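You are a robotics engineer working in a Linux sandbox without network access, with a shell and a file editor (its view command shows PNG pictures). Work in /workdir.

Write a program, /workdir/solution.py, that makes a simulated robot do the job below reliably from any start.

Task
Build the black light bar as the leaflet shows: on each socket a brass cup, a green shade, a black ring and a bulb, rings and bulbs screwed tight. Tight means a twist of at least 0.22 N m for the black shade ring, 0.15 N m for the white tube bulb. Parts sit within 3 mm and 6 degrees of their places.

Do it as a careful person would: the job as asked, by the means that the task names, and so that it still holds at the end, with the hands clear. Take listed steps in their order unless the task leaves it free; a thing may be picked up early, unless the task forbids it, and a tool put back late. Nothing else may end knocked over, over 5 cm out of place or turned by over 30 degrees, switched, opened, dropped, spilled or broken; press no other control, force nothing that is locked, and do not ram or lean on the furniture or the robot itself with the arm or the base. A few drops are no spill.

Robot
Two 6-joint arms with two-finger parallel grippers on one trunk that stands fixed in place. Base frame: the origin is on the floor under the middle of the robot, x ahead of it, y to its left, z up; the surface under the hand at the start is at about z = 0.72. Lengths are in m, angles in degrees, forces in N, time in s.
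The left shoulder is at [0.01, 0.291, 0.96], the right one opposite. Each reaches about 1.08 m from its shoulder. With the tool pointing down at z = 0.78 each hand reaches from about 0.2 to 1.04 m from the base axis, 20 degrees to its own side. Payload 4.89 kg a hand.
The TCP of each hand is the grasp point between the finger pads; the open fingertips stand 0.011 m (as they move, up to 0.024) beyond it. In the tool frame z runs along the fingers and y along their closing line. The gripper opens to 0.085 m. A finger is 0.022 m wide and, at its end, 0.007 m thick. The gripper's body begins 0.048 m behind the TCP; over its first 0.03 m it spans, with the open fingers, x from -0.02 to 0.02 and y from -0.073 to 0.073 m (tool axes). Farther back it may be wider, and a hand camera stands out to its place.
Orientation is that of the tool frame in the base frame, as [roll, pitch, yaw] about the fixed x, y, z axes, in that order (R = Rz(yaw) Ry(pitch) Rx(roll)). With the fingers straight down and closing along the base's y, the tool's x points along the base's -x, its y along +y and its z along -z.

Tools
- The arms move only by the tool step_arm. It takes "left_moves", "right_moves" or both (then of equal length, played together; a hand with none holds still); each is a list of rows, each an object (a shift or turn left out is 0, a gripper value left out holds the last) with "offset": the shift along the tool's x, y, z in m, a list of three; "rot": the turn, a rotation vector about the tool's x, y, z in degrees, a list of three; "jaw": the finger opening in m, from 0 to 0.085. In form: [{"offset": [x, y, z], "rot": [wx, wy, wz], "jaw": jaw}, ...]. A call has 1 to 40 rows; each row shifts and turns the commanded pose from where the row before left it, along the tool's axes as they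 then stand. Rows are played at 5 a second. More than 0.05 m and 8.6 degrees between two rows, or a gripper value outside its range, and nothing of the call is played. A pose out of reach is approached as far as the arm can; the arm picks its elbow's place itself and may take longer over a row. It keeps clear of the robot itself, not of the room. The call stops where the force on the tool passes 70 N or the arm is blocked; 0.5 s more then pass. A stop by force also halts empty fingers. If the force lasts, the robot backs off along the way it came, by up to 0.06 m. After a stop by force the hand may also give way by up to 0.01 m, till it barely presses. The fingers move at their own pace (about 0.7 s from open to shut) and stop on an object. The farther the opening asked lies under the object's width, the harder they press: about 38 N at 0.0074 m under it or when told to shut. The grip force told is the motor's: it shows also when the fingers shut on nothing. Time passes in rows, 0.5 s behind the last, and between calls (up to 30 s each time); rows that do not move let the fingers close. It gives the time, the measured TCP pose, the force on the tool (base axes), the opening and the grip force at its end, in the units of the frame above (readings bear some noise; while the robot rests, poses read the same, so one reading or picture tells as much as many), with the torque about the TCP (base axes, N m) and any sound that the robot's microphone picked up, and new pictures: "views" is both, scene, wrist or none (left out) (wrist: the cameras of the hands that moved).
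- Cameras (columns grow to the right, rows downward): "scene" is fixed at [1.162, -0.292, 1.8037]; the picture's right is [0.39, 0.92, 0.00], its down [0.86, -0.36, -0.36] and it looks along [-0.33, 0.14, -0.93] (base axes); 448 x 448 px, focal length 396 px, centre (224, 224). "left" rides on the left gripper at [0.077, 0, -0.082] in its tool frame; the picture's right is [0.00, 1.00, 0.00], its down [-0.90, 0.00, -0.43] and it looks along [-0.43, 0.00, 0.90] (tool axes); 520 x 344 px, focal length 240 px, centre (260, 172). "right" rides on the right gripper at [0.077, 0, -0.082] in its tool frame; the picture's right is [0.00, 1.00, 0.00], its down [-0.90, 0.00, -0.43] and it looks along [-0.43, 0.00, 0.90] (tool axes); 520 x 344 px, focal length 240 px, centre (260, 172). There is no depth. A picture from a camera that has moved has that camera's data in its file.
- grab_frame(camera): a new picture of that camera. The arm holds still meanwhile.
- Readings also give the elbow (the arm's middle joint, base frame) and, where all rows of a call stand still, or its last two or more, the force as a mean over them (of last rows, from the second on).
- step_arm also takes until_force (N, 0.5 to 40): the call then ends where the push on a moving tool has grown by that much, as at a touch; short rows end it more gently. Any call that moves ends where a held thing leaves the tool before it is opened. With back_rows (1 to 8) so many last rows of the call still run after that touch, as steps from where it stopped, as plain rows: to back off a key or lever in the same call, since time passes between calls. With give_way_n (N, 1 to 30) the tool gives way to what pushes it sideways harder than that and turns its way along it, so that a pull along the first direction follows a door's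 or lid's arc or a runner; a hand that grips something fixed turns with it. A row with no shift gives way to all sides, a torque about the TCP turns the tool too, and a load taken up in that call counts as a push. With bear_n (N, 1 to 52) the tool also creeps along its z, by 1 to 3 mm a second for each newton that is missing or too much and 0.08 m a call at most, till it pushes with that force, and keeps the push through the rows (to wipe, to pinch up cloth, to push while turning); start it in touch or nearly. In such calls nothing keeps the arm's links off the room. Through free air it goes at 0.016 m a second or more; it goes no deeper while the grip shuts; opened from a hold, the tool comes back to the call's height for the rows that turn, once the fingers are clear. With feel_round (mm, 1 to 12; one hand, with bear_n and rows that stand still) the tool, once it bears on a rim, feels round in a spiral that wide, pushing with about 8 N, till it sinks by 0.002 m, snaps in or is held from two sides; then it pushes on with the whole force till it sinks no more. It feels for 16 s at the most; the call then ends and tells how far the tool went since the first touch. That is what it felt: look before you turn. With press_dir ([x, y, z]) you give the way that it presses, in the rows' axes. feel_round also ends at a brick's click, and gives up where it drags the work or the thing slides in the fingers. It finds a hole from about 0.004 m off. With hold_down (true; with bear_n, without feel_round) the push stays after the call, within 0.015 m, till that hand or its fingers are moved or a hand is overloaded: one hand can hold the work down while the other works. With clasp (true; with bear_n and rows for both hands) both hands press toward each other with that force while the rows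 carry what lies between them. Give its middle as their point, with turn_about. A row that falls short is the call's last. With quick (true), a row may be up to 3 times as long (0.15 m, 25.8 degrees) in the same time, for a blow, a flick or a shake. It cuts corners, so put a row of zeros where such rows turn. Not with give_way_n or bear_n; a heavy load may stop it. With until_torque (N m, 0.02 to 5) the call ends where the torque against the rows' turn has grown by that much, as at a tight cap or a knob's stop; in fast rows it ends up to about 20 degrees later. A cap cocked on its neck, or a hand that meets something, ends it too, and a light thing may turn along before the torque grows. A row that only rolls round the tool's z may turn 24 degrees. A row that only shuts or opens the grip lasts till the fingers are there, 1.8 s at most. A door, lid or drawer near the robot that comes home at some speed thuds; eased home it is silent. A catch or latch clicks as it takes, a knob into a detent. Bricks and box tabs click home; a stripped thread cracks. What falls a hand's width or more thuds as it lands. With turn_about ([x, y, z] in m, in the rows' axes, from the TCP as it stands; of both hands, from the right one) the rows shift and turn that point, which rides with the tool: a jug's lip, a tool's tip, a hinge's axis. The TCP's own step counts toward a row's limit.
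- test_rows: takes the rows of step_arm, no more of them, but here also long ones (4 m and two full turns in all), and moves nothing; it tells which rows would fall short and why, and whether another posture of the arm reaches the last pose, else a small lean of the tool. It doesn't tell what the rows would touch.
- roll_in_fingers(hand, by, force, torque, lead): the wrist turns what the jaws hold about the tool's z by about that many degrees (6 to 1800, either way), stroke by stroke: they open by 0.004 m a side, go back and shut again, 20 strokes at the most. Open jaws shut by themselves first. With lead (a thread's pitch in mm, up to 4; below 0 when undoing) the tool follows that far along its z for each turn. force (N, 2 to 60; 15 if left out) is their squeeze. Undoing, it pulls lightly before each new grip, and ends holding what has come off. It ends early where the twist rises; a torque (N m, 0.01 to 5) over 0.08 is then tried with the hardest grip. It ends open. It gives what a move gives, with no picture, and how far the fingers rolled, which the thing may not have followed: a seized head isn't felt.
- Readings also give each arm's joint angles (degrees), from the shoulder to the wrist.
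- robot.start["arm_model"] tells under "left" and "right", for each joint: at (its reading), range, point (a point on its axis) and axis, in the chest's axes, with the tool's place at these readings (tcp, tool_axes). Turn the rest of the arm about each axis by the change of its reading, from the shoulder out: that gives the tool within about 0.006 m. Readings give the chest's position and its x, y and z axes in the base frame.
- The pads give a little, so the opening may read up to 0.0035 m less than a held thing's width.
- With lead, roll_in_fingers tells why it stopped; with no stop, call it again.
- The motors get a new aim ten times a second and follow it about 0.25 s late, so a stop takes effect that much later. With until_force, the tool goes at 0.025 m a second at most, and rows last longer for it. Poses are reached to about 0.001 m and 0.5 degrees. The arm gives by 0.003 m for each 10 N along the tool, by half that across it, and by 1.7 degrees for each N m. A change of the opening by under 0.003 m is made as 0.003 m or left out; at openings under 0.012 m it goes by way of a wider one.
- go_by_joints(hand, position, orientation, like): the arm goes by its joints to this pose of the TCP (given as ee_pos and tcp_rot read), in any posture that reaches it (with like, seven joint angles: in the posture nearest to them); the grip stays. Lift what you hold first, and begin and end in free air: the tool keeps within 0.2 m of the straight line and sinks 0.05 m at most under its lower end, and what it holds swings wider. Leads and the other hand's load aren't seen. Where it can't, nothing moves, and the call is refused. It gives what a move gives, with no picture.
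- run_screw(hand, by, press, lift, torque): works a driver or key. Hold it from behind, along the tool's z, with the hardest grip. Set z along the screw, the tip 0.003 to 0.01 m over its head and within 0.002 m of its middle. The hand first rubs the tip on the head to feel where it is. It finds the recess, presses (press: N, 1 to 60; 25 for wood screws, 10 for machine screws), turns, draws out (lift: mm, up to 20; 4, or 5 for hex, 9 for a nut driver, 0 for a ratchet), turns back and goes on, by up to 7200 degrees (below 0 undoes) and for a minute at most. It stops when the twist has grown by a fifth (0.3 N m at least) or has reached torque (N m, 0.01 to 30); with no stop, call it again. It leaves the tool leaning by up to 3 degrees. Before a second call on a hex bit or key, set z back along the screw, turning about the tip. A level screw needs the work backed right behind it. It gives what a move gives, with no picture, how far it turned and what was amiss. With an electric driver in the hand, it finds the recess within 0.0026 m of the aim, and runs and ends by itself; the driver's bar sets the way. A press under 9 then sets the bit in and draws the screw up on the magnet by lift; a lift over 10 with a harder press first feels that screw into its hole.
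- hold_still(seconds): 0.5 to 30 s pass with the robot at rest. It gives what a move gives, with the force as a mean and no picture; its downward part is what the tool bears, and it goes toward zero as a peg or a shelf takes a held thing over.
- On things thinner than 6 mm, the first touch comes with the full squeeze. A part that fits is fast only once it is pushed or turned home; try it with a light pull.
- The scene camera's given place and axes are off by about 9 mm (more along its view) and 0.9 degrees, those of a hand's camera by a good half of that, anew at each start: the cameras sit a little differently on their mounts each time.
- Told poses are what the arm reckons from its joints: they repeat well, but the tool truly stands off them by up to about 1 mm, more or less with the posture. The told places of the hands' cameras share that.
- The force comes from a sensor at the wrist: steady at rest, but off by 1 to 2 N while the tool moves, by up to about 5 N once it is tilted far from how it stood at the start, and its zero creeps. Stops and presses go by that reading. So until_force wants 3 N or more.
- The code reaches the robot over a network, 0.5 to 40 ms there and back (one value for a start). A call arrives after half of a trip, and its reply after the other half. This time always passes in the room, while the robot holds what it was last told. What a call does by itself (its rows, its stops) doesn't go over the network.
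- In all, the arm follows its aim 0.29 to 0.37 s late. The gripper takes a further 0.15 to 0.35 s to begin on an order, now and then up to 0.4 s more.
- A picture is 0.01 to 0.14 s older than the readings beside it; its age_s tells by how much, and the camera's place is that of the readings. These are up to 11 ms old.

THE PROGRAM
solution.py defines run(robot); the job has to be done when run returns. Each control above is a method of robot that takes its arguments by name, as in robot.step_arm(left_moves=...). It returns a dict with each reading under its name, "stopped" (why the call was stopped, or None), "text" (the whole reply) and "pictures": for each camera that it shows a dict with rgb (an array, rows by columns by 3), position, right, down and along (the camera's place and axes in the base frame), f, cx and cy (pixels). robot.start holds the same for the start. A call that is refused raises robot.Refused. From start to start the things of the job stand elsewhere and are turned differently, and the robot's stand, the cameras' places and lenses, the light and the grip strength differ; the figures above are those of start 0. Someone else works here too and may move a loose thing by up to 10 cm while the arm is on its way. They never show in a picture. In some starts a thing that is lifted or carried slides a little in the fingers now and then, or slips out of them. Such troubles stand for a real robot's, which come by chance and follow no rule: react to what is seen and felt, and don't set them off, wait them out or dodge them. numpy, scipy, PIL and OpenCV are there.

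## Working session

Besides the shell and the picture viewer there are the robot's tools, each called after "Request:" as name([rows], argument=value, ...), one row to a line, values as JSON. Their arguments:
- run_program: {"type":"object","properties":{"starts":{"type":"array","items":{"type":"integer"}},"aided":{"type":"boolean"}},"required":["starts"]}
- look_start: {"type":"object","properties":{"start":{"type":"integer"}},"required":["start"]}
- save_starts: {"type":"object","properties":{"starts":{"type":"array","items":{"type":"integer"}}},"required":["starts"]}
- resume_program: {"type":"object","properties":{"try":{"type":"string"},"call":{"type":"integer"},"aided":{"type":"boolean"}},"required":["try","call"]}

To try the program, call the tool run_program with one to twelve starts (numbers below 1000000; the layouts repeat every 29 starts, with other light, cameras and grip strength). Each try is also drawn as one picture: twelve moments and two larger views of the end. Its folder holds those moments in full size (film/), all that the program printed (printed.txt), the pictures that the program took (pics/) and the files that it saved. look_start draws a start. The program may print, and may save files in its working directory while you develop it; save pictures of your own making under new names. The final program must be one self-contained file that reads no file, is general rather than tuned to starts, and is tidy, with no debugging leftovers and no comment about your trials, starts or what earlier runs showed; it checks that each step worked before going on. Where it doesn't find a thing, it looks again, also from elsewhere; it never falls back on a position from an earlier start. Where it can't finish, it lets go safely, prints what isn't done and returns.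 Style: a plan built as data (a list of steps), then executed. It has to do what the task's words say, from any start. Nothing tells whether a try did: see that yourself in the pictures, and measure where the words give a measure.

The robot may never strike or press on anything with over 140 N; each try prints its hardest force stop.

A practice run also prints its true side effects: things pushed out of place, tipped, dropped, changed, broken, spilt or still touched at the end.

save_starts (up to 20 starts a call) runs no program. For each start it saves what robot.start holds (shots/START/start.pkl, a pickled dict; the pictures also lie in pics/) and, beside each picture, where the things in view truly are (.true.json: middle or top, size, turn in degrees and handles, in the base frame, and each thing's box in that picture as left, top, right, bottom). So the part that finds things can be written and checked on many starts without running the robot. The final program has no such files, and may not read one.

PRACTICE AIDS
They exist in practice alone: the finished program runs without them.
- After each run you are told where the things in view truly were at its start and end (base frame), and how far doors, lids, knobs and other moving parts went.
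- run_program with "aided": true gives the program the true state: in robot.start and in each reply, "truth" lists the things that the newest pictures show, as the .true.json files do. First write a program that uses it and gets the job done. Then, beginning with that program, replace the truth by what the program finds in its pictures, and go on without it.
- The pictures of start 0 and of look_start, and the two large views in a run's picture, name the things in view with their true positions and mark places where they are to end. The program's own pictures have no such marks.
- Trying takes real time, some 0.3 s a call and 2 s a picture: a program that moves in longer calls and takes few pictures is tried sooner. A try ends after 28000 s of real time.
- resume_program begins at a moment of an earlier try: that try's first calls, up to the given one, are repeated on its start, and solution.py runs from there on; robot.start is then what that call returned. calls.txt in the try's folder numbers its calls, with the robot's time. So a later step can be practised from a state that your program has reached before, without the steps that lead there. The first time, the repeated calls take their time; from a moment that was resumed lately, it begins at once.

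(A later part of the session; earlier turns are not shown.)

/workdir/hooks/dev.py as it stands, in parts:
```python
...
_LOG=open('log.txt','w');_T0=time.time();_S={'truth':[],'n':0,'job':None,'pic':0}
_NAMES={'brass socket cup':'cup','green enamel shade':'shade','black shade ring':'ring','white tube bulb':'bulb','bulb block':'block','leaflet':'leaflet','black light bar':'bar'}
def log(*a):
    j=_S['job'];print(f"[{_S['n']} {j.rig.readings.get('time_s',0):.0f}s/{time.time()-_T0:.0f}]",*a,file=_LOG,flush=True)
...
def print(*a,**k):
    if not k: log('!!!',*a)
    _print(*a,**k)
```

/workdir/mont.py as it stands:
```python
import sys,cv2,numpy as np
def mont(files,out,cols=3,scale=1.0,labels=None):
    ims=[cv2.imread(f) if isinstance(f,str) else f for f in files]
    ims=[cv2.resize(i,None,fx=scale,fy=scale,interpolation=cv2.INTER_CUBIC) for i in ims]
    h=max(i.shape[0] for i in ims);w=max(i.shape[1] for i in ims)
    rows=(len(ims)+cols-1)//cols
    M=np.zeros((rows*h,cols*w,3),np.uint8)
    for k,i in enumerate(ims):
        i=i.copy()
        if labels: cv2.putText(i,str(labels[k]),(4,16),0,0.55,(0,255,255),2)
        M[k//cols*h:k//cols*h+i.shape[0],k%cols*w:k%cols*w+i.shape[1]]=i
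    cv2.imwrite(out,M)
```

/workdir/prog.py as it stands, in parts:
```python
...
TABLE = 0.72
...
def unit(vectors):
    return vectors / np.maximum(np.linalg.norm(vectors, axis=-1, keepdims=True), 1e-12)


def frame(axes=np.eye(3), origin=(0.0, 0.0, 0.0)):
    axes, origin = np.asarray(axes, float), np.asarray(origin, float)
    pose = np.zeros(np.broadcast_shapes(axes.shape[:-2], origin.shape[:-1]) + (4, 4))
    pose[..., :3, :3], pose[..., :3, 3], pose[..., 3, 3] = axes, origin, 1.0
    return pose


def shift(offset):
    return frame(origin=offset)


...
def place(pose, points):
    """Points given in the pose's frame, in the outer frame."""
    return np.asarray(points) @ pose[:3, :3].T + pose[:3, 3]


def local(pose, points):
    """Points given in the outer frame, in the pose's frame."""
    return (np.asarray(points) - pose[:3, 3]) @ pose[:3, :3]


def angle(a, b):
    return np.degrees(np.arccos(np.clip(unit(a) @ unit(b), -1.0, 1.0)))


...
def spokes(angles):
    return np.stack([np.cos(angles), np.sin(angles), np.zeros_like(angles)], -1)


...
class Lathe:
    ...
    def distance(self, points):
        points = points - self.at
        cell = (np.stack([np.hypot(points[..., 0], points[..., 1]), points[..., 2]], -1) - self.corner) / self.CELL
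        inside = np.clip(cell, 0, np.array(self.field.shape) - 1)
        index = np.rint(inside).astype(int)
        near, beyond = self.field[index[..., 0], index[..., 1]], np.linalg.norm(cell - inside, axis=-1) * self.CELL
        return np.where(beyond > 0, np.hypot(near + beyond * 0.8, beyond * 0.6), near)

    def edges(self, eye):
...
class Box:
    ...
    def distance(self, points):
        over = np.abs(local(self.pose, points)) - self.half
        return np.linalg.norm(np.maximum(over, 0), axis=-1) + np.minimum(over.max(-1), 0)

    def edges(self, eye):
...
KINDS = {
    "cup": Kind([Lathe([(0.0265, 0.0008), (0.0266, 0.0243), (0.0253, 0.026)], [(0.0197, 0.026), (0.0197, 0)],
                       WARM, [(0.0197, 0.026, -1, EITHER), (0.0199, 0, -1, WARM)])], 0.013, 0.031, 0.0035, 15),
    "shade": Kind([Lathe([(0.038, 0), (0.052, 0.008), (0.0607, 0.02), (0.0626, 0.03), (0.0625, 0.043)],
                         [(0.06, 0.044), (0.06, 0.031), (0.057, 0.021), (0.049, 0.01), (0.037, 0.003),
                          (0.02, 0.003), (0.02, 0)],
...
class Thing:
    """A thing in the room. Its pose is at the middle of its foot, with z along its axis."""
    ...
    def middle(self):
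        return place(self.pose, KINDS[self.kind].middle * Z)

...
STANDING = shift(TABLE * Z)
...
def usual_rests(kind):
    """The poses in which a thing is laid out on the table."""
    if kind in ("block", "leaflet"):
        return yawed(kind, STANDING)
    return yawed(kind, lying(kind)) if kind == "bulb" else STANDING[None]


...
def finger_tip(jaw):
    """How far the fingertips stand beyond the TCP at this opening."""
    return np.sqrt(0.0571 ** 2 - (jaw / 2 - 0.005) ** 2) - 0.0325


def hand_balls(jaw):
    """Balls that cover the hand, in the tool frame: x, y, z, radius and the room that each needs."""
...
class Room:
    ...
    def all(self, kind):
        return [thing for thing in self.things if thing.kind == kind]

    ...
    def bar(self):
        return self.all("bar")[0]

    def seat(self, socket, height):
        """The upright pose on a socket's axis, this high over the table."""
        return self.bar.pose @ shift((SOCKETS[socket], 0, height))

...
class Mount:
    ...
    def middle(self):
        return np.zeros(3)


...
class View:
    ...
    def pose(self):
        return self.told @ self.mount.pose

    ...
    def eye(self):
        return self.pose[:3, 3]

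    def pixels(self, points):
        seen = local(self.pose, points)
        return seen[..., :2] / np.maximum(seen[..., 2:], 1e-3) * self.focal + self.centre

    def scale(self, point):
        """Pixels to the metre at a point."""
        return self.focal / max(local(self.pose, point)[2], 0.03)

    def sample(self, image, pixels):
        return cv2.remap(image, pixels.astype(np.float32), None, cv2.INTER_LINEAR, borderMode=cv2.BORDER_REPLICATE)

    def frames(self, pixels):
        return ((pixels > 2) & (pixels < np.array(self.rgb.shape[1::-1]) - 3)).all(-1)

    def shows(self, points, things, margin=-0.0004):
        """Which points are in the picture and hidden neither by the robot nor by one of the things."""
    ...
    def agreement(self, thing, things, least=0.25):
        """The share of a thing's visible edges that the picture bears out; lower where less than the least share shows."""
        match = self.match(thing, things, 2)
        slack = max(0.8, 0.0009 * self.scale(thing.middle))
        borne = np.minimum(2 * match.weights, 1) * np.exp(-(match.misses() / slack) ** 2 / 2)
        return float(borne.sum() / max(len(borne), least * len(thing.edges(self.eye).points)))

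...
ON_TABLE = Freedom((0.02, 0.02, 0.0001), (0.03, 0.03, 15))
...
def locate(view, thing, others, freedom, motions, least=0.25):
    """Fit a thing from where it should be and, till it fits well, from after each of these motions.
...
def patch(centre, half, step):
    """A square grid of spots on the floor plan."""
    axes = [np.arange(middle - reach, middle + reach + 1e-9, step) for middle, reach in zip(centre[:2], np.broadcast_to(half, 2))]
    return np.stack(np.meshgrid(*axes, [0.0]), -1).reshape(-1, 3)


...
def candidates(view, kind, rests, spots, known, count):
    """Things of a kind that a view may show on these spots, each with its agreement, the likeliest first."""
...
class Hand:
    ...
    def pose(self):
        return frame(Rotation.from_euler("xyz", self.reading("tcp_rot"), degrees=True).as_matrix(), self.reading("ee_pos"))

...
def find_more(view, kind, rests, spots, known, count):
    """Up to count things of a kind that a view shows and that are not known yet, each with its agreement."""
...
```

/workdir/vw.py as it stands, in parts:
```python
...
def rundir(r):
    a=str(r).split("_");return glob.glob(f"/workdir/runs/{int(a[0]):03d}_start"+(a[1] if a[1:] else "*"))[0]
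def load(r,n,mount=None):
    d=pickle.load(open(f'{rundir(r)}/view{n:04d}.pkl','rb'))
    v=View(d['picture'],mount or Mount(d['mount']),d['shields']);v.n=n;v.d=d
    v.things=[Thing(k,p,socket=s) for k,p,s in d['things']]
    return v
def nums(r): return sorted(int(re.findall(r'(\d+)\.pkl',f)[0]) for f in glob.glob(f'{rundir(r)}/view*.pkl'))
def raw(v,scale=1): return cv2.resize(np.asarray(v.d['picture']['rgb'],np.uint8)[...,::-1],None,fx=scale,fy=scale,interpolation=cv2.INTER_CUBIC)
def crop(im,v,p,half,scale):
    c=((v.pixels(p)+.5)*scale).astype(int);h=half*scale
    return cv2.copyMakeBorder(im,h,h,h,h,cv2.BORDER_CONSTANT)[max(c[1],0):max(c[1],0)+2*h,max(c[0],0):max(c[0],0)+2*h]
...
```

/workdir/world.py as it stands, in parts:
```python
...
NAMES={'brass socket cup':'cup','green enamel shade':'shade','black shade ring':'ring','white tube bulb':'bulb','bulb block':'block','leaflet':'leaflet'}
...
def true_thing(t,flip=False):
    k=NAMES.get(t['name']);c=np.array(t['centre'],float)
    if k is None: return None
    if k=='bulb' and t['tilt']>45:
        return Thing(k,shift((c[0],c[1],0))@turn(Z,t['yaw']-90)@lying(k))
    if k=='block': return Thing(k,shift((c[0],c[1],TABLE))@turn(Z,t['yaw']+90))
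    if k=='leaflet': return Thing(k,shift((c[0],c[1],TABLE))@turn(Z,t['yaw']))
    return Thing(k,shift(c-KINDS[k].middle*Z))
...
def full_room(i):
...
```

View /workdir/v/a.png

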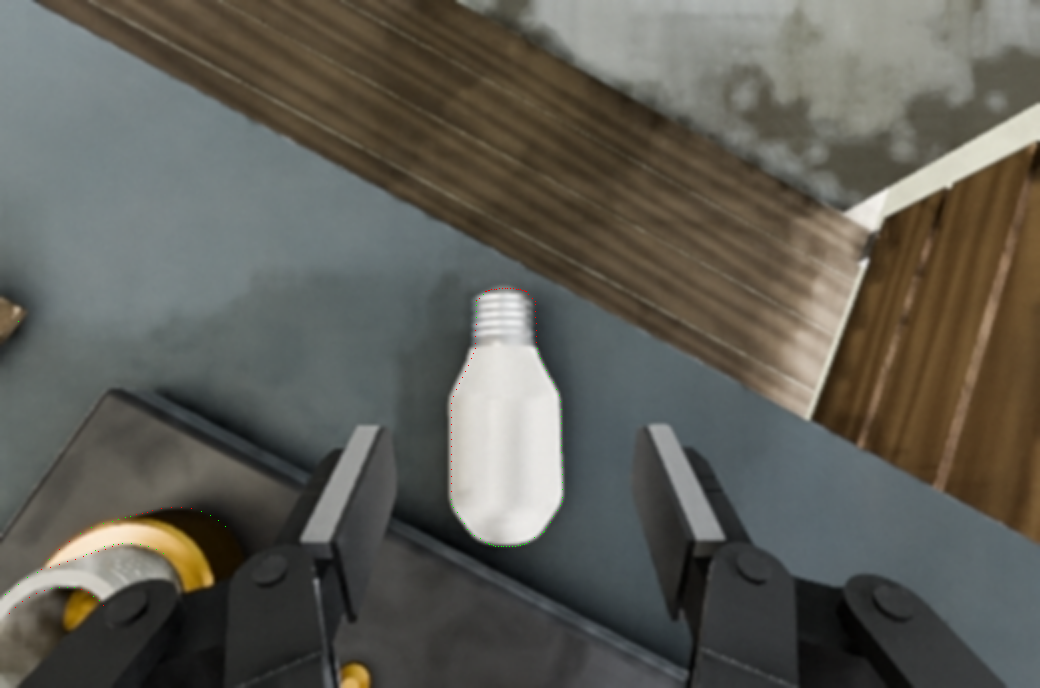

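```bash
cd /workdir && ls runs/024_start29/film | head -20; sed -n '86,92p' runs/024_start29/calls.txt | cut -c1-250; cat > t6.py <<'EOF'
from vw import *
v=load('24_29',124);room=full_room(0);room.things=[Thing(**s) for s in v.d['state']]
b=min(room.all('bulb'),key=lambda t:np.linalg.norm(t.middle[:2]-(1.01,-.04)))
tool=frame(Rotation.from_euler('xyz',[172.5,-35.4,32.9],degrees=True).as_matrix(),[0.9888,-0.0483,0.7561])
H=hand_balls(.061);c=place(tool,H[:,:3])
for t in room.things:
    d=t.distance(c)-H[:,3]
    if d.min()<.03: print(t.kind,t.middle,[(k,round(d[k]*1000,1),c[k].round(3)) for k in np.argsort(d)[:4]])
for s in range(3): print(s,local(tool,room.seat(s,.074)[:3,3]))
EOF
OMP_NUM_THREADS=1 python3 t6.py
```

```text
00_0s.png
01_44s.png
02_68s.png
03_102s.png
04_131s.png
05_166s.png
06_200s.png
07_252s.png
08_313s.png
09_362s.png
10_403s.png
11_486s.png
86 289.0 s step_arm
87 296.9 s step_arm
88 297.9 s step_arm
89 300.2 s step_arm
90 303.9 s step_arm
91 306.0 s step_arm
92 313.2 s step_arm
bar [ 0.8993 -0.1102  0.7569] [(np.int64(21), np.float64(8.9), array([ 0.961, -0.015,  0.763])), (np.int64(19), np.float64(11.0), array([ 0.967, -0.018,  0.75 ])), (np.int64(22), np.float64(13.8), array([ 0.95 , -0.015,  0.777])), (np.int64(26), np.float64(15.7), array([ 0.931, -0.07 ,  0.841]))]
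bulb [ 1.0099 -0.0401  0.742 ] [(np.int64(0), np.float64(6.8), array([ 1.008, -0.079,  0.743])), (np.int64(2), np.float64(6.8), array([ 1.014, -0.075,  0.747])), (np.int64(1), np.float64(7.3), array([ 1.004, -0.08 ,  0.749])), (np.int64(4), np.float64(7.3), array([ 1.019, -0.071,  0.752]))]
cup [0.8996 0.0398 0.7578] [(np.int64(22), np.float64(28.4), array([ 0.95 , -0.015,  0.777])), (np.int64(23), np.float64(30.5), array([ 0.931, -0.019,  0.803])), (np.int64(21), np.float64(40.0), array([ 0.961, -0.015,  0.763])), (np.int64(25), np.float64(43.3), array([ 0.922, -0.033,  0.823]))]
0 [-0.1333  0.1464 -0.1231]
1 [-0.0668  0.0155 -0.0926]
2 [-0.0002 -0.1154 -0.062 ]
```

View /workdir/runs/024_start29/film.png

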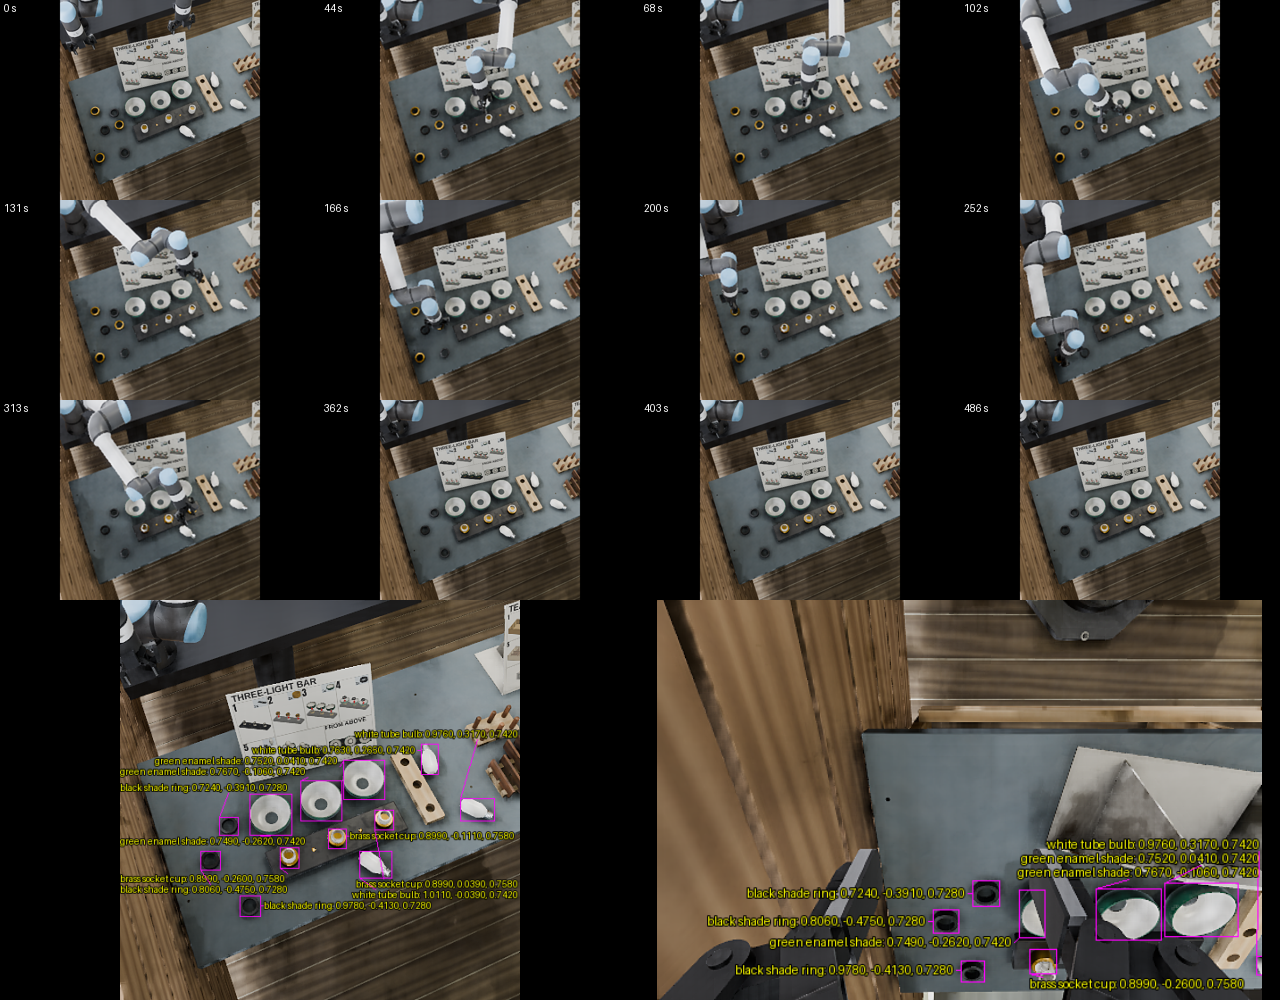

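```bash
cd /workdir && cat >> t6.py <<'EOF'
face=.061/2;tip=finger_tip(.061)
for dz in (0,.003,.006):
  for name,(y,z) in dict(a=(.014,.019),b=(.0213,.033),c=(.026,.042),d=(.0306,.051)).items():
    P=np.array([(x,s*(face+y),tip-z) for x in(-.0135,.0135) for s in(-1,1)])
    print(dz,name,np.round(room.bar.distance(place(shift(-dz*Z)@tool,P))*1000,1),end=' | ')
  print()
EOF
OMP_NUM_THREADS=1 python3 t6.py | tail -3; grep -n "TOUCH" runs/024_start29/log.txt | cut -c1-200 | tail -8
```

```text
0 a [ 8.7 51.9 30.9 73.7] | 0 b [ 9.6 51.2 29.9 74.7] | 0 c [16.4 52.5 33.2 76.5] | 0 d [23.2 54.9 38.8 79.1] | 
0.003 a [ 8.7 51.5 29.6 72.8] | 0.003 b [ 6.6 50.1 27.4 73.3] | 0.003 c [13.4 50.9 30.3 74.8] | 0.003 d [20.2 53.  35.8 77.2] | 
0.006 a [ 8.7 51.2 28.6 71.9] | 0.006 b [ 3.6 49.1 25.  72. ] | 0.006 c [10.4 49.5 27.5 73.2] | 0.006 d [17.2 51.2 32.9 75.3] | 
48:[52 186s/350]     step_arm {'until_force': 9} stopped in row 19 (right hand): TOUCH [0.8984, -0.2604, 0.7712] [-180.0, -0.4, 179.7] F [0.3, -0.2, 1.1] jaw 0.0519 {}
57:[67 230s/372]     step_arm {'until_force': 6} stopped in row 22 (right hand): TOUCH [0.8963, -0.1117, 0.7722] [179.9, 13.5, -168.0] F [1.3, -0.1, 0.0] jaw 0.0524 {}
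66:[82 275s/391]     step_arm {'until_force': 6} stopped in row 22 (right hand): TOUCH [0.8928, 0.0384, 0.7739] [-179.8, 28.5, -174.6] F [1.0, -0.6, 0.3] jaw 0.0532 {}
72:[90 304s/421]     step_arm {'until_force': 7} stopped in row 15 (right hand): TOUCH [0.9885, -0.0482, 0.7564] [172.8, -35.5, 32.9] F [1.0, 0.9, -0.3] jaw 0.0605 {}
87:[99 345s/456]     step_arm {'until_force': 7} stopped in row 16 (right hand): TOUCH [0.9898, -0.0483, 0.7561] [172.5, -35.4, 33.2] F [1.3, 0.9, -0.4] jaw 0.0612 {}
102:[108 386s/481]     step_arm {'until_force': 7} stopped in row 16 (right hand): TOUCH [0.9897, -0.0493, 0.7557] [172.5, -35.2, 32.7] F [0.5, -0.2, -0.8] jaw 0.0612 {}
117:[117 427s/521]     step_arm {'until_force': 7} stopped in row 16 (right hand): TOUCH [0.9891, -0.049, 0.7562] [172.5, -35.3, 33.1] F [1.0, 1.2, 0.3] jaw 0.0612 {}
132:[126 469s/553]     step_arm {'until_force': 7} stopped in row 16 (right hand): TOUCH [0.9888, -0.0483, 0.7561] [172.5, -35.4, 32.9] F [0.5, 0.0, -1.4] jaw 0.0612 {}
```

```bash
cd /workdir && grep -v "mount\|stock\|refit" runs/024_start36/log.txt | cut -c1-200 | head -70 | tail -52; grep "refit cup" runs/024_start36/log.txt | cut -c1-150 | sed -n '8,24p'
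```

```text
[39 160s/343]    table [(np.float64(-0.505), True), (np.float64(0.185), True)] [(np.float64(-0.8), False), (np.float64(0.485), True)] [(np.float64(1.005), np.float64(0.1)), (np.float64(1.175), np.floa
[39 160s/343] make sure of every part
[40 160s/344]     bar 0.83 [ 0.8999 -0.1105  0.7568] -90.15
[49 191s/368]     STRUCK ring [0.8753 0.4517 0.728 ]
[49 191s/369] !!! Trouble with 'make sure of every part': a ring is not where it was thought to be.
[52 200s/372]     bar 0.83 [ 0.8999 -0.1105  0.7568] -90.16
[92 344s/490]     bar 0.83 [ 0.8999 -0.1105  0.7568] -90.17
[99 368s/503]     STRUCK ring [0.7402 0.4105 0.747 ]
[99 368s/504] !!! Trouble with 'make sure of every part': a ring is not where it was thought to be.
[102 376s/506]     bar 0.83 [ 0.8999 -0.1105  0.7568] -90.17
[121 454s/582]     STRUCK ring [0.8225 0.2298 0.747 ]
[121 454s/582] !!! Trouble with 'make sure of every part': a ring is not where it was thought to be.
[124 463s/586]     bar 0.83 [ 0.8999 -0.1105  0.7568] -90.17
[130 483s/602]     bar 0.83 [ 0.8999 -0.1105  0.7568] -90.17
[133 493s/608] put on the first cup
[133 493s/611]   move cup [ 0.5671 -0.5131  0.733 ] right cost 1.3 pitch 21 open 0.070 socket 0
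[140 517s/620]     grip 0.054
[144 532s/629]     hold cup 0.93 slide [-1.1503  0.1572  0.5689] 0.1deg err [ 0.9  0.4 -0. ] tilt 0/0
[144 532s/629]     bar 0.95 [ 0.9001 -0.11    0.7568] -90.05
[147 540s/634]     step_arm {'until_force': 6} stopped in row 22 (right hand): TOUCH [0.8963, 0.0385, 0.7723] [-179.8, 21.4, -162.5] F [0.9, 0.3, 1.0] jaw 0.054 {}
[147 540s/634]     insert [-0.3855 -0.255  -0.0001] [0.9 0.3 1. ]
[150 547s/637]     seating cup 0 [0.8286 0.0262] [ 1.2  0.  -0.2] tilt 0/0
[150 547s/637] put on the second cup
[150 547s/645]   move cup [ 0.8372 -0.3779  0.733 ] right cost 2.9 pitch 0 open 0.070 socket None
[156 569s/652]     grip 0.0533
[160 580s/658]     step_arm {'until_force': 5} stopped in row 8 (right hand): TOUCH [0.8294, -0.3853, 0.7458] [-179.8, 0.2, 173.7] F [-0.4, -0.9, 2.0] jaw 0.0533 {}
[162 586s/668]   move cup [ 0.8295 -0.3853  0.733 ] right cost 2.9 pitch 0 open 0.070 socket None
[167 602s/673]     grip 0.0533
[171 612s/679]     step_arm {'until_force': 5} stopped in row 8 (right hand): TOUCH [0.8298, -0.3855, 0.7465] [179.7, 0.0, 174.1] F [-0.7, -1.3, 0.7] jaw 0.0533 {}
[173 618s/688]   move cup [ 0.8295 -0.3855  0.733 ] right cost 2.9 pitch 0 open 0.070 socket None
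[178 635s/694]     grip 0.0533
[182 645s/699]     step_arm {'until_force': 5} stopped in row 8 (right hand): TOUCH [0.8296, -0.3856, 0.7471] [-179.9, 0.0, 174.1] F [-0.2, 0.0, 0.9] jaw 0.0533 {}
[184 651s/708]   move cup [ 0.8292 -0.3855  0.733 ] right cost 2.9 pitch 0 open 0.070 socket None
[189 666s/713]     grip 0.0533
[193 677s/719]     step_arm {'until_force': 5} stopped in row 8 (right hand): TOUCH [0.8295, -0.3848, 0.7449] [-180.0, -0.1, 174.1] F [-0.1, -1.1, 1.1] jaw 0.0533 {}
[195 682s/729]   move cup [ 0.8297 -0.3849  0.733 ] right cost 2.9 pitch 0 open 0.070 socket None
[200 699s/734]     grip 0.0529
[204 709s/740]     step_arm {'until_force': 5} stopped in row 8 (right hand): TOUCH [0.8296, -0.385, 0.7453] [180.0, -0.2, 174.1] F [-0.1, -0.6, 0.9] jaw 0.0529 {}
[206 715s/750]   move cup [ 0.8293 -0.385   0.733 ] right cost 2.9 pitch 0 open 0.070 socket None
[211 731s/754]     grip 0.0529
[215 742s/759]     step_arm {'until_force': 5} stopped in row 8 (right hand): TOUCH [0.829, -0.3852, 0.7461] [179.9, 0.1, 174.1] F [-0.8, -0.9, 1.2] jaw 0.0529 {}
[217 747s/768]   move cup [ 0.8295 -0.3852  0.733 ] right cost 2.9 pitch 0 open 0.070 socket None
[222 764s/773]     grip 0.0529
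[226 774s/778]     step_arm {'until_force': 5} stopped in row 8 (right hand): TOUCH [0.8293, -0.3859, 0.7461] [-179.7, -0.2, 174.1] F [-1.1, -0.7, 0.7] jaw 0.0529 {}
[228 780s/787]   move cup [ 0.8296 -0.386   0.733 ] right cost 2.9 pitch 0 open 0.070 socket None
[233 797s/791]     grip 0.0525
[237 807s/795]     step_arm {'until_force': 5} stopped in row 8 (right hand): TOUCH [0.8292, -0.3854, 0.7454] [179.9, -0.3, 174.1] F [0.0, 0.0, 1.1] jaw 0.0525 {}
[239 813s/797] !!! Trouble with 'put on the second cup': no cup got to its socket.
[244 826s/801]     bar 0.76 [ 0.8997 -0.1104  0.7568] -90.03
[247 836s/812]   move cup [ 0.8271 -0.3857  0.733 ] right cost 2.9 pitch 0 open 0.070 socket None
[253 858s/819]     grip 0.0525
[257 868s/825]     step_arm {'until_force': 5} stopped in row 8 (right hand): TOUCH [0.8285, -0.3853, 0.7453] [-179.8, 0.0, 174.1] F [-0.6, -0.7, 0.7] jaw 0.0525 {}
[52 200s/374]     refit cup True 0.74 [ 1.0241 -0.5409  0.733 ] [-0.9 -0.9 -0. ] tilt 0/0
[86 324s/481]     refit cup True 0.84 [ 1.0254 -0.5407  0.733 ] [ 0.4 -0.7  0. ] tilt 0/0
[92 344s/491]     refit cup True 0.78 [ 0.5669 -0.5131  0.733 ] [0.9 0.9 0. ] tilt 0/0
[92 344s/491]     refit cup True 0.78 [ 0.8371 -0.3779  0.733 ] [-1.9 -0.9 -0. ] tilt 0/0
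[92 344s/491]     refit cup True 0.74 [ 1.0241 -0.5408  0.733 ] [-0.9 -0.8  0. ] tilt 0/0
[95 354s/495]     refit cup True 0.82 [ 1.0252 -0.5409  0.733 ] [ 0.2 -0.9  0. ] tilt 0/0
[102 376s/507]     refit cup True 0.77 [ 0.567  -0.5131  0.733 ] [1.  0.9 0. ] tilt 0/0
[102 376s/507]     refit cup True 0.78 [ 0.8372 -0.3778  0.733 ] [-1.8 -0.8 -0. ] tilt 0/0
[102 376s/507]     refit cup True 0.75 [ 1.0241 -0.5408  0.733 ] [-0.9 -0.8  0. ] tilt 0/0
[117 438s/571]     refit cup True 0.82 [ 1.0254 -0.5408  0.733 ] [ 0.4 -0.8  0. ] tilt 0/0
[124 463s/587]     refit cup True 0.78 [ 0.567  -0.5131  0.733 ] [1.  0.9 0. ] tilt 0/0
[124 463s/587]     refit cup True 0.78 [ 0.8372 -0.3778  0.733 ] [-1.8 -0.8 -0. ] tilt 0/0
[124 463s/587]     refit cup True 0.75 [ 1.0241 -0.5409  0.733 ] [-0.9 -0.9  0. ] tilt 0/0
[127 474s/595]     refit cup True 0.84 [ 1.0251 -0.5409  0.733 ] [ 0.1 -0.9  0. ] tilt 0/0
[130 483s/602]     refit cup True 0.78 [ 0.5671 -0.5131  0.733 ] [ 1.1  0.9 -0. ] tilt 0/0
[130 483s/602]     refit cup True 0.78 [ 0.8372 -0.3779  0.733 ] [-1.8 -0.9 -0. ] tilt 0/0
[130 483s/602]     refit cup True 0.75 [ 1.0241 -0.5408  0.733 ] [-0.9 -0.8  0. ] tilt 0/0
```

```bash
cd /workdir && cat > t7.py <<'EOF'
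from vw import *
ims=[];lab=[]
for r in ('24_36','24_43','24_51','24_57'):
    ns=[n for n in nums(r)]
    vs=[load(r,n) for n in ns[:60]]
    v=[v for v in vs if v.rgb.shape[1]==448][1]
    T=[t for t in v.d['truth'] if t['name']=='black shade ring']
    print(r,v.n,[(t.middle.round(3).tolist()) for t in v.things if t.kind=='ring'])
    for t in T:
        th=true_thing(t);a0=v.agreement(th,[x for x in v.things if x.kind!='ring'],.6)
        c=candidates(v,'ring',[STANDING],patch(th.middle,.02,.0035),[x for x in v.things if x.kind!='ring'],2)
        print('   ',t['centre'],f'{a0:.2f}',[(round(a,2),x.middle.round(3).tolist()) for a,x in c])
        ims.append(crop(raw(v,6),v,th.middle,24,6));lab.append(r)
mont(ims,'v/a.png',6,labels=lab)
EOF
OMP_NUM_THREADS=1 python3 t7.py; for s in 43 51 57; do grep "table\|STRUCK" runs/024_start$s/log.txt | sed 's/np.float64//g' | cut -c1-200; done
```

```text
24_36 40 [[0.93, -0.517, 0.728], [0.684, -0.531, 0.728], [0.872, 0.463, 0.728]]
    [0.929, -0.519, 0.728] 0.64 [(0.66, [0.93, -0.518, 0.728]), (0.48, [0.936, -0.525, 0.728])]
    [0.68, -0.533, 0.728] 0.54 [(0.62, [0.683, -0.531, 0.728]), (0.44, [0.693, -0.521, 0.728])]
    [0.926, -0.42, 0.728] 0.52 [(0.59, [0.935, -0.424, 0.728]), (0.58, [0.926, -0.417, 0.728])]
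24_43 40 [[0.554, -0.519, 0.728], [0.779, -0.439, 0.728], [0.893, 0.548, 0.728]]
    [0.548, -0.522, 0.728] 0.49 [(0.67, [0.553, -0.52, 0.728]), (0.4, [0.565, -0.511, 0.728])]
    [0.77, -0.432, 0.728] 0.65 [(0.55, [0.778, -0.436, 0.728]), (0.51, [0.785, -0.433, 0.728])]
    [0.897, -0.19, 0.728] 0.50 [(0.54, [0.904, -0.199, 0.728]), (0.3, [0.877, -0.175, 0.728])]
24_51 37 [[0.753, -0.534, 0.728], [0.866, -0.484, 0.728], [1.013, -0.658, 0.728]]
    [0.751, -0.537, 0.728] 0.56 [(0.66, [0.752, -0.534, 0.728]), (0.56, [0.762, -0.534, 0.728])]
    [0.864, -0.486, 0.728] 0.58 [(0.63, [0.874, -0.49, 0.728]), (0.61, [0.866, -0.484, 0.728])]
    [1.005, -0.656, 0.728] 0.54 [(0.58, [1.013, -0.659, 0.728]), (0.55, [1.005, -0.646, 0.728])]
24_57 40 [[0.854, -0.506, 0.728], [0.554, -0.565, 0.728], [0.732, -0.596, 0.728]]
    [0.549, -0.565, 0.728] 0.53 [(0.59, [0.555, -0.565, 0.728]), (0.59, [0.553, -0.564, 0.728])]
    [0.726, -0.597, 0.728] 0.52 [(0.64, [0.733, -0.596, 0.728]), (0.58, [0.728, -0.595, 0.728])]
    [0.853, -0.508, 0.728] 0.59 [(0.63, [0.854, -0.506, 0.728]), (0.43, [0.869, -0.506, 0.728])]
[39 162s/335]    table [((-0.185), True), ((0.505), True)] [((-0.485), True), ((0.8), False)] [((-1.128), (2.0)), ((1.085), (0.1)), ((1.255), (0.3))]
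[49 190s/357]     STRUCK ring [0.8933 0.5462 0.728 ]
[71 277s/432]     STRUCK ring [0.7875 0.1519 0.747 ]
[93 362s/499]     STRUCK ring [0.781  0.1522 0.747 ]
[115 451s/580]     STRUCK ring [0.7864 0.152  0.747 ]
[299 1159s/982]     STRUCK ring [0.7708 0.1431 0.747 ]
[316 1224s/1023]     STRUCK ring [0.7887 0.152  0.747 ]
[36 153s/317]    table [((-0.505), True), ((0.185), True)] [((-0.8), False), ((0.485), True)] [((0.804), (0.1)), ((0.974), (0.3)), ((-1.229), (2.0))]
[56 214s/368]     STRUCK ring [ 0.8653 -0.4848  0.728 ]
[77 298s/442]     STRUCK ring [0.8898 0.1304 0.747 ]
[98 378s/506]     STRUCK ring [0.8856 0.1293 0.747 ]
[148 571s/647]     STRUCK ring [0.4384 0.5793 0.747 ]
[39 163s/337]    table [((-0.505), True), ((0.185), True)] [((-0.8), False), ((0.485), True)] [((0.805), (0.1)), ((0.975), (0.3)), ((-1.228), (2.0))]
[42 173s/349]     STRUCK ring [ 0.8544 -0.5064  0.728 ]
[49 202s/390]     STRUCK ring [ 0.5532 -0.5653  0.728 ]
[85 328s/499]     STRUCK ring [ 0.7337 -0.5952  0.728 ]
[106 406s/573]     STRUCK ring [ 0.8544 -0.5063  0.728 ]
[113 436s/606]     STRUCK ring [ 0.5535 -0.5653  0.728 ]
```

View /workdir/v/a.png

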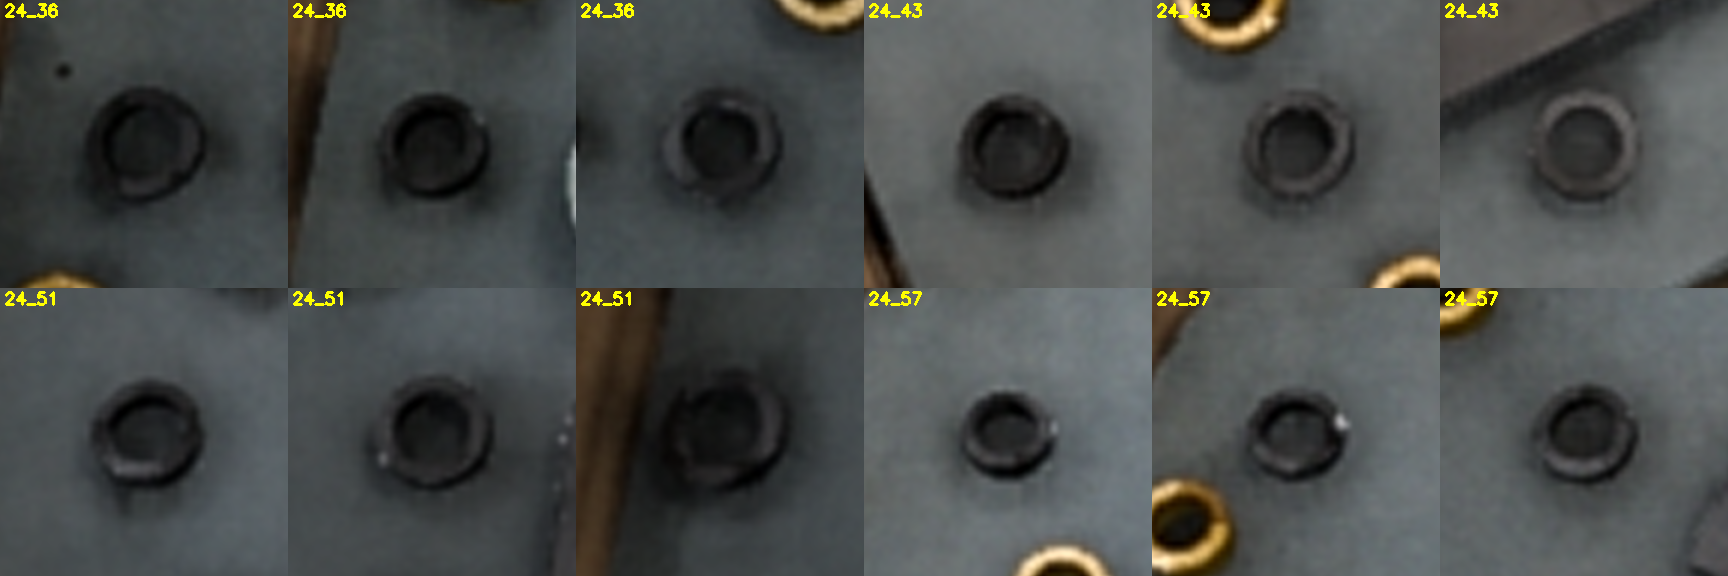

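```bash
cd /workdir && cat > t7.py <<'EOF'
from vw import *
ims=[];lab=[]
for r,ns in (('24_57',(42,49,85,106)),('24_51',(56,)),('24_43',None)):
    for n in ns or nums(r):
        v=load(r,n)
        if v.rgb.shape[1]==448 or n<40: continue
        T=[t for t in v.d['truth'] if t['name']=='black shade ring']
        for t in T:
            th=true_thing(t);o=[x for x in v.things if x.kind!='ring']
            if not v.frames(v.pixels(th.middle)) or v.scale(th.middle)<700 or len(ims)>=18 or (ns is None and abs(th.middle[1]+.19)>.02): continue
            a0=v.agreement(th,o);a,p=locate(v,th,o,ON_TABLE,[])
            print(r,n,t['centre'],f'{a0:.2f} {a:.2f}',((p[:3,3]-th.pose[:3,3])*1000).round(1),round(v.scale(th.middle)))
            ims.append(crop(raw(v,4),v,th.middle,36,4));lab.append(f'{r} {n} {a:.2f}')
mont(ims,'v/a.png',6,labels=lab)
EOF
OMP_NUM_THREADS=1 python3 t7.py
```

```text
24_57 42 [0.726, -0.597, 0.728] 0.41 0.64 [ 1.6  0.1 -0. ] 1045
24_57 42 [0.853, -0.508, 0.728] 0.27 0.34 [ 0.7  0.9 -0. ] 983
24_57 49 [0.549, -0.565, 0.728] 0.33 0.37 [ 1.6 -0.3  0. ] 980
24_57 49 [0.726, -0.597, 0.728] 0.43 0.73 [ 1.6 -0.4 -0. ] 917
24_57 85 [0.549, -0.565, 0.728] 0.36 0.73 [ 1.7 -0.5 -0. ] 1039
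24_57 85 [0.726, -0.597, 0.728] 0.43 0.42 [ 0.4  0.1 -0. ] 981
24_57 85 [0.853, -0.508, 0.728] 0.49 0.77 [ 1.2  0.8 -0. ] 923
24_57 106 [0.726, -0.597, 0.728] 0.43 0.70 [ 1.6  0.2 -0. ] 1052
24_57 106 [0.853, -0.508, 0.728] 0.23 0.30 [ 0.7  0.9 -0. ] 985
24_51 56 [0.751, -0.537, 0.728] 0.73 0.75 [ 0.4 -0.1 -0. ] 985
24_51 56 [0.864, -0.486, 0.728] 0.38 0.40 [ 0.5 -0.2 -0. ] 940
24_51 56 [1.005, -0.656, 0.728] 0.66 0.72 [-0.6 -0.3  0. ] 948
24_43 45 [0.897, -0.19, 0.728] 0.00 0.00 [0. 0. 0.] 892
24_43 54 [0.897, -0.19, 0.728] 0.62 0.70 [0.8 0.2 0. ] 855
24_43 56 [0.897, -0.19, 0.728] 0.63 0.76 [0.9 0.7 0. ] 773
24_43 58 [0.897, -0.19, 0.728] 0.53 0.63 [1.  0.2 0. ] 846
24_43 60 [0.897, -0.19, 0.728] 0.81 0.82 [ 0.3  0.2 -0. ] 763
24_43 76 [0.897, -0.19, 0.728] 0.64 0.77 [0.8 0.4 0. ] 865
```

View /workdir/v/a.png

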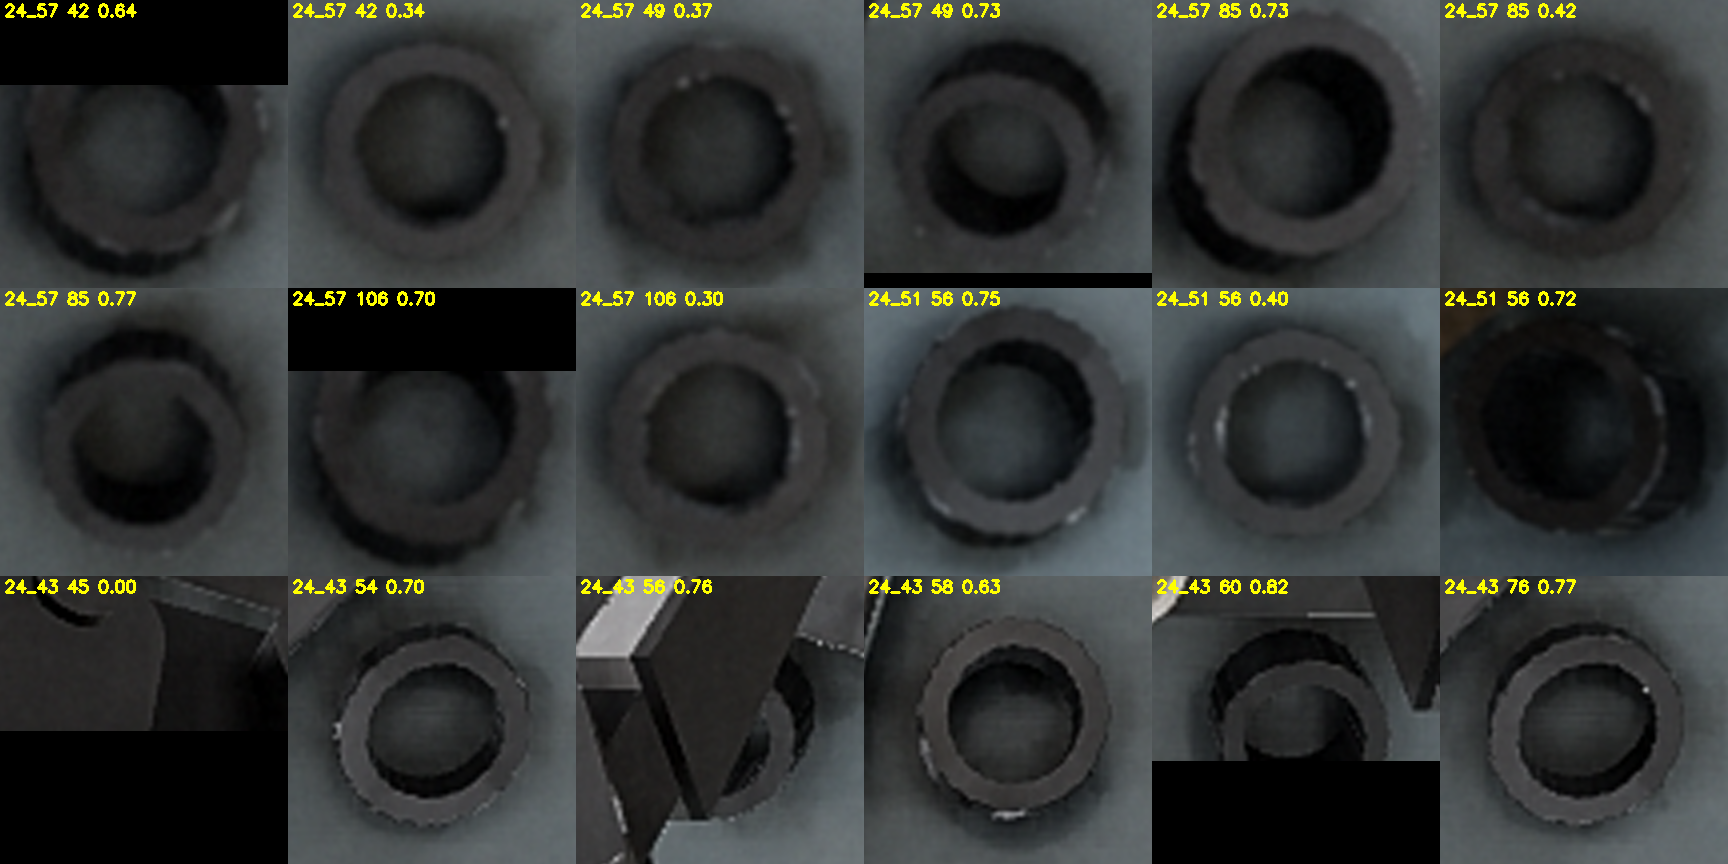

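```bash
cd /workdir && cat > ds.py <<'EOF'
# dataset of calibrated views with truth from aided runs
from vw import *
def views(runs,scene=None,every=1):
    for r in runs:
        ns=nums(r);k=0
        for n in ns:
            d=pickle.load(open(f'{rundir(r)}/view{n:04d}.pkl','rb'))
            sc=d['picture']['rgb'].shape[1]==448
            if n<34 or (scene is not None and sc!=scene) or (not sc and np.abs(d['mount']-np.eye(4)).max()==0): continue
            k+=1
            if (k-1)%every: continue
            v=load(r,n);v.r=r;yield v
R24=[f'24_{s}' for s in (29,36,37,39,30,32,43,51,57,46)]
def on_table(v,name): return [true_thing(t) for t in v.d['truth'] if t['name']==name and t['centre'][2]<.745 and (t['tilt']<5 or 'bulb' in name and t['tilt']>85)]
EOF
cat > t8.py <<'EOF'
from ds import *
rows=[]
for v in views(R24,every=3):
    bar=[t for t in v.things if t.kind=='bar'][0]
    logs=np.log(v.rgb+8)
    for th in on_table(v,'black shade ring'):
        if not v.frames(v.pixels(th.middle+[[.05,0,0],[-.05,0,0],[0,.05,0],[0,-.05,0]])).all() or v.scale(th.middle)<250: continue
        o=[x for x in v.things if np.linalg.norm(x.middle-th.middle)>.03]
        rad=spokes(np.arange(24)*np.pi/12);c=th.pose[:3,3]
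        facing=(rad@unit((v.eye-c)*(1,1,0)))
        obl=angle(v.eye-c,Z)
        def col(P,m=True):
            ok=v.shows(P,o+[th],-0.001)&m
            return np.median(v.sample(logs,v.pixels(P[ok])[None])[0],0) if ok.sum()>3 else np.full(3,np.nan)
        tab=col(c+.05*rad);
        if not v.shows(c+.023*rad+.017*Z,o).all(): continue
        parts=[col(c+.023*rad+.017*Z),col(c+.028*rad+.008*Z,facing>.7),col(c+.0185*rad+.009*Z,facing<-.7),col(c+.008*rad+.001*Z),col(c+.031*rad+.001*Z,facing>0)]
        parts=np.array(parts)-tab
        rows.append([v.rgb.shape[1]==448,obl,*parts.mean(1),*(parts[:,0]-parts[:,2]),tab.mean(),tab[0]-tab[2]])
rows=np.array(rows);print(len(rows))
names='obl top outw inw floor halo Ttop Tout Tin Tfloor Thalo tab Ttab'.split()
for lab,m in (('scene',rows[:,0]==1),('hand obl>20',(rows[:,0]==0)&(rows[:,1]>20)),('hand top',(rows[:,0]==0)&(rows[:,1]<20))):
    print(lab,m.sum())
    for i,nm in enumerate(names): print('   ',nm,np.round(np.nanpercentile(rows[m,i+1],[2,15,50,85,98]),2))
EOF
OMP_NUM_THREADS=1 python3 t8.py 2>/dev/null
```

```text
126
scene 67
    obl [10.81 15.39 24.85 35.13 54.79]
    top [-0.83 -0.72 -0.47 -0.3  -0.23]
    outw [-2.09 -1.65 -1.25 -0.68 -0.57]
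    inw [-2.12 -1.96 -1.47 -0.96 -0.68]
    floor [-1.06 -1.   -0.82 -0.63 -0.55]
    halo [-0.59 -0.45 -0.36 -0.3  -0.28]
    Ttop [0.01 0.05 0.07 0.09 0.11]
    Tout [-0.05 -0.01  0.03  0.05  0.12]
    Tin [-0.02  0.03  0.07  0.13  0.17]
    Tfloor [-0.02  0.02  0.05  0.09  0.11]
    Thalo [-0.04 -0.01  0.01  0.04  0.05]
    tab [4.21 4.34 4.51 4.62 4.7 ]
    Ttab [-0.12 -0.1  -0.08 -0.03 -0.02]
hand obl>20 43
    obl [21.64 25.7  39.23 46.52 55.29]
    top [-0.99 -0.74 -0.5  -0.33 -0.24]
    outw [-1.9  -1.69 -1.52 -1.21 -0.85]
    inw [-2.19 -2.03 -1.89 -1.7  -1.59]
    floor [-1.07 -0.95 -0.77 -0.62 -0.51]
    halo [-0.73 -0.68 -0.57 -0.36 -0.26]
    Ttop [0.03 0.05 0.08 0.14 0.19]
    Tout [-0.07 -0.02  0.02  0.06  0.09]
    Tin [-0.02  0.    0.06  0.11  0.16]
    Tfloor [-0.02  0.01  0.05  0.08  0.14]
    Thalo [-0.08 -0.01  0.02  0.05  0.08]
    tab [4.34 4.38 4.45 4.6  4.73]
    Ttab [-0.24 -0.23 -0.11 -0.07 -0.05]
hand top 16
    obl [ 4.15  5.06  6.62 18.78 19.97]
    top [-0.66 -0.65 -0.47 -0.39 -0.33]
    outw [-1.64 -1.06 -0.79 -0.52 -0.4 ]
    inw [-2.04 -1.7  -1.27 -1.03 -0.96]
    floor [-0.76 -0.72 -0.62 -0.46 -0.44]
    halo [-0.96 -0.7  -0.63 -0.37 -0.27]
    Ttop [0.04 0.06 0.09 0.11 0.12]
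    Tout [-0.05 -0.02  0.02  0.07  0.09]
    Tin [-0.06 -0.04  0.02  0.07  0.11]
    Tfloor [-0.02 -0.02  0.02  0.06  0.1 ]
    Thalo [-0.02 -0.02  0.02  0.06  0.06]
    tab [4.36 4.39 4.54 4.61 4.63]
    Ttab [-0.2  -0.17 -0.1  -0.08 -0.06]
```

```bash
cd /workdir && cat > t9.py <<'EOF'
# search quality per kind: true hits (agreement, error) and best false candidate
from ds import *
import prog
kind=sys.argv[1];scene=sys.argv[2]=='s';every=int(sys.argv[3]);runs=sys.argv[4:] or R24
NM={v:k for k,v in NAMES.items()}
res=[];false=[];miss=[]
for v in views(runs,scene,every):
    bar=[t for t in v.things if t.kind=='bar'][0]
    T=on_table(v,NM[kind])
    if not T: continue
    known=[t for t in v.things if t.kind!=kind or t.socket is not None]
    way=np.sign(local(bar.pose,[t for t in v.things if t.kind=='block'][0].middle)[0]);side=np.sign(local(bar.pose,[t for t in v.things if t.kind=='leaflet'][0].middle)[1])
    spots=place(bar.pose,patch((way*.15,side*.16),(.62,.33),KINDS[kind].grid))*(1,1,0)
    if not scene: spots=spots[np.linalg.norm(spots+TABLE*Z-v.eye,axis=1)<.45]
    found=find_more(v,kind,usual_rests(kind),spots,known,6)
    for t in T:
        if (not scene and np.linalg.norm(t.middle-v.eye)>.42) or len(v.edges(t,known).points)<.8*len(t.edges(v.eye).points): continue
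        c=[(a,x) for a,x in found if np.linalg.norm(x.middle-t.middle)<.03]
        if c: res.append((c[0][0],np.linalg.norm(c[0][1].middle-t.middle)*1000,angle(v.eye-t.middle,Z),v.r,v.n))
        else: miss.append((v.r,v.n,t.middle[:2].round(2).tolist()))
    allT=[np.array(t['centre']) for t in v.d['truth'] if t['name']==NM[kind]]
    f=[(round(a,2),v.r,v.n,x.middle[:2].round(2).tolist()) for a,x in found if all(np.linalg.norm(x.middle-t)>.03 for t in allT)]
    false+=f[:1]
A=np.array([r[:3] for r in res])
print(kind,'hits',len(res),'miss',len(miss),miss[:5])
for lab,m in (('obl',A[:,2]>15),('top',A[:,2]<=15)):
    if m.any(): print('  ',lab,m.sum(),'agree',np.percentile(A[m,0],[0,5,25,50,90]).round(2),'err',np.percentile(A[m,1],[50,75,95,100]).round(1))
print('   worst',[(round(r[0],2),round(r[1],1),round(r[2]),r[3],r[4]) for r in sorted(res,key=lambda r:-r[1])[:3]+sorted(res)[:3]])
print('   false',sorted(false,reverse=True)[:6])
EOF
export OMP_NUM_THREADS=1; time (python3 t9.py ring s 3 & python3 t9.py ring h 3; wait)
```

```text
ring hits 52 miss 4 [('24_43', 40, [0.9, -0.19]), ('24_43', 96, [0.9, -0.19]), ('24_43', 291, [0.9, -0.19]), ('24_43', 320, [0.9, -0.19])]
   obl 49 agree [0.57 0.58 0.63 0.66 0.79] err [ 2.6  4.2  8.7 11.2]
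   top 3 agree [0.54 0.56 0.64 0.74 0.74] err [3.5 6.  7.9 8.4]
   worst [(0.62, np.float64(11.2), 23, '24_51', 37), (0.57, np.float64(9.5), 17, '24_36', 244), (0.6, np.float64(8.8), 17, '24_36', 102), (0.54, np.float64(3.5), 14, '24_29', 38), (0.57, np.float64(4.9), 15, '24_43', 96), (0.57, np.float64(9.5), 17, '24_36', 244)]
   false [(0.57, '24_29', 112, [0.86, 0.51]), (0.56, '24_29', 38, [0.86, 0.51]), (0.52, '24_37', 40, [0.95, 0.5]), (0.5, '24_43', 291, [0.76, 0.51]), (0.49, '24_43', 320, [0.89, 0.55]), (0.48, '24_43', 96, [0.85, 0.46])]
ring hits 72 miss 0 []
   obl 62 agree [0.4  0.42 0.7  0.83 0.89] err [0.9 2.6 8.5 9.7]
   top 10 agree [0.33 0.36 0.44 0.45 0.49] err [ 9.3  9.7 10.9 11.3]
   worst [(0.48, np.float64(11.3), 14, '24_43', 80), (0.51, np.float64(10.4), 11, '24_51', 116), (0.48, np.float64(9.9), 5, '24_32', 43), (0.33, np.float64(8.8), 6, '24_29', 42), (0.4, np.float64(9.3), 5, '24_57', 42), (0.4, np.float64(8.1), 20, '24_43', 120)]
   false [(0.42, '24_30', 121, [0.78, -0.27]), (0.38, '24_43', 361, [0.85, 0.49]), (0.38, '24_37', 162, [0.93, 0.39]), (0.38, '24_37', 114, [0.88, 0.43]), (0.38, '24_36', 90, [0.93, 0.49]), (0.36, '24_37', 130, [0.94, -0.39])]
real	1m17.657s
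user	1m35.962s
sys	0m0.601s
```

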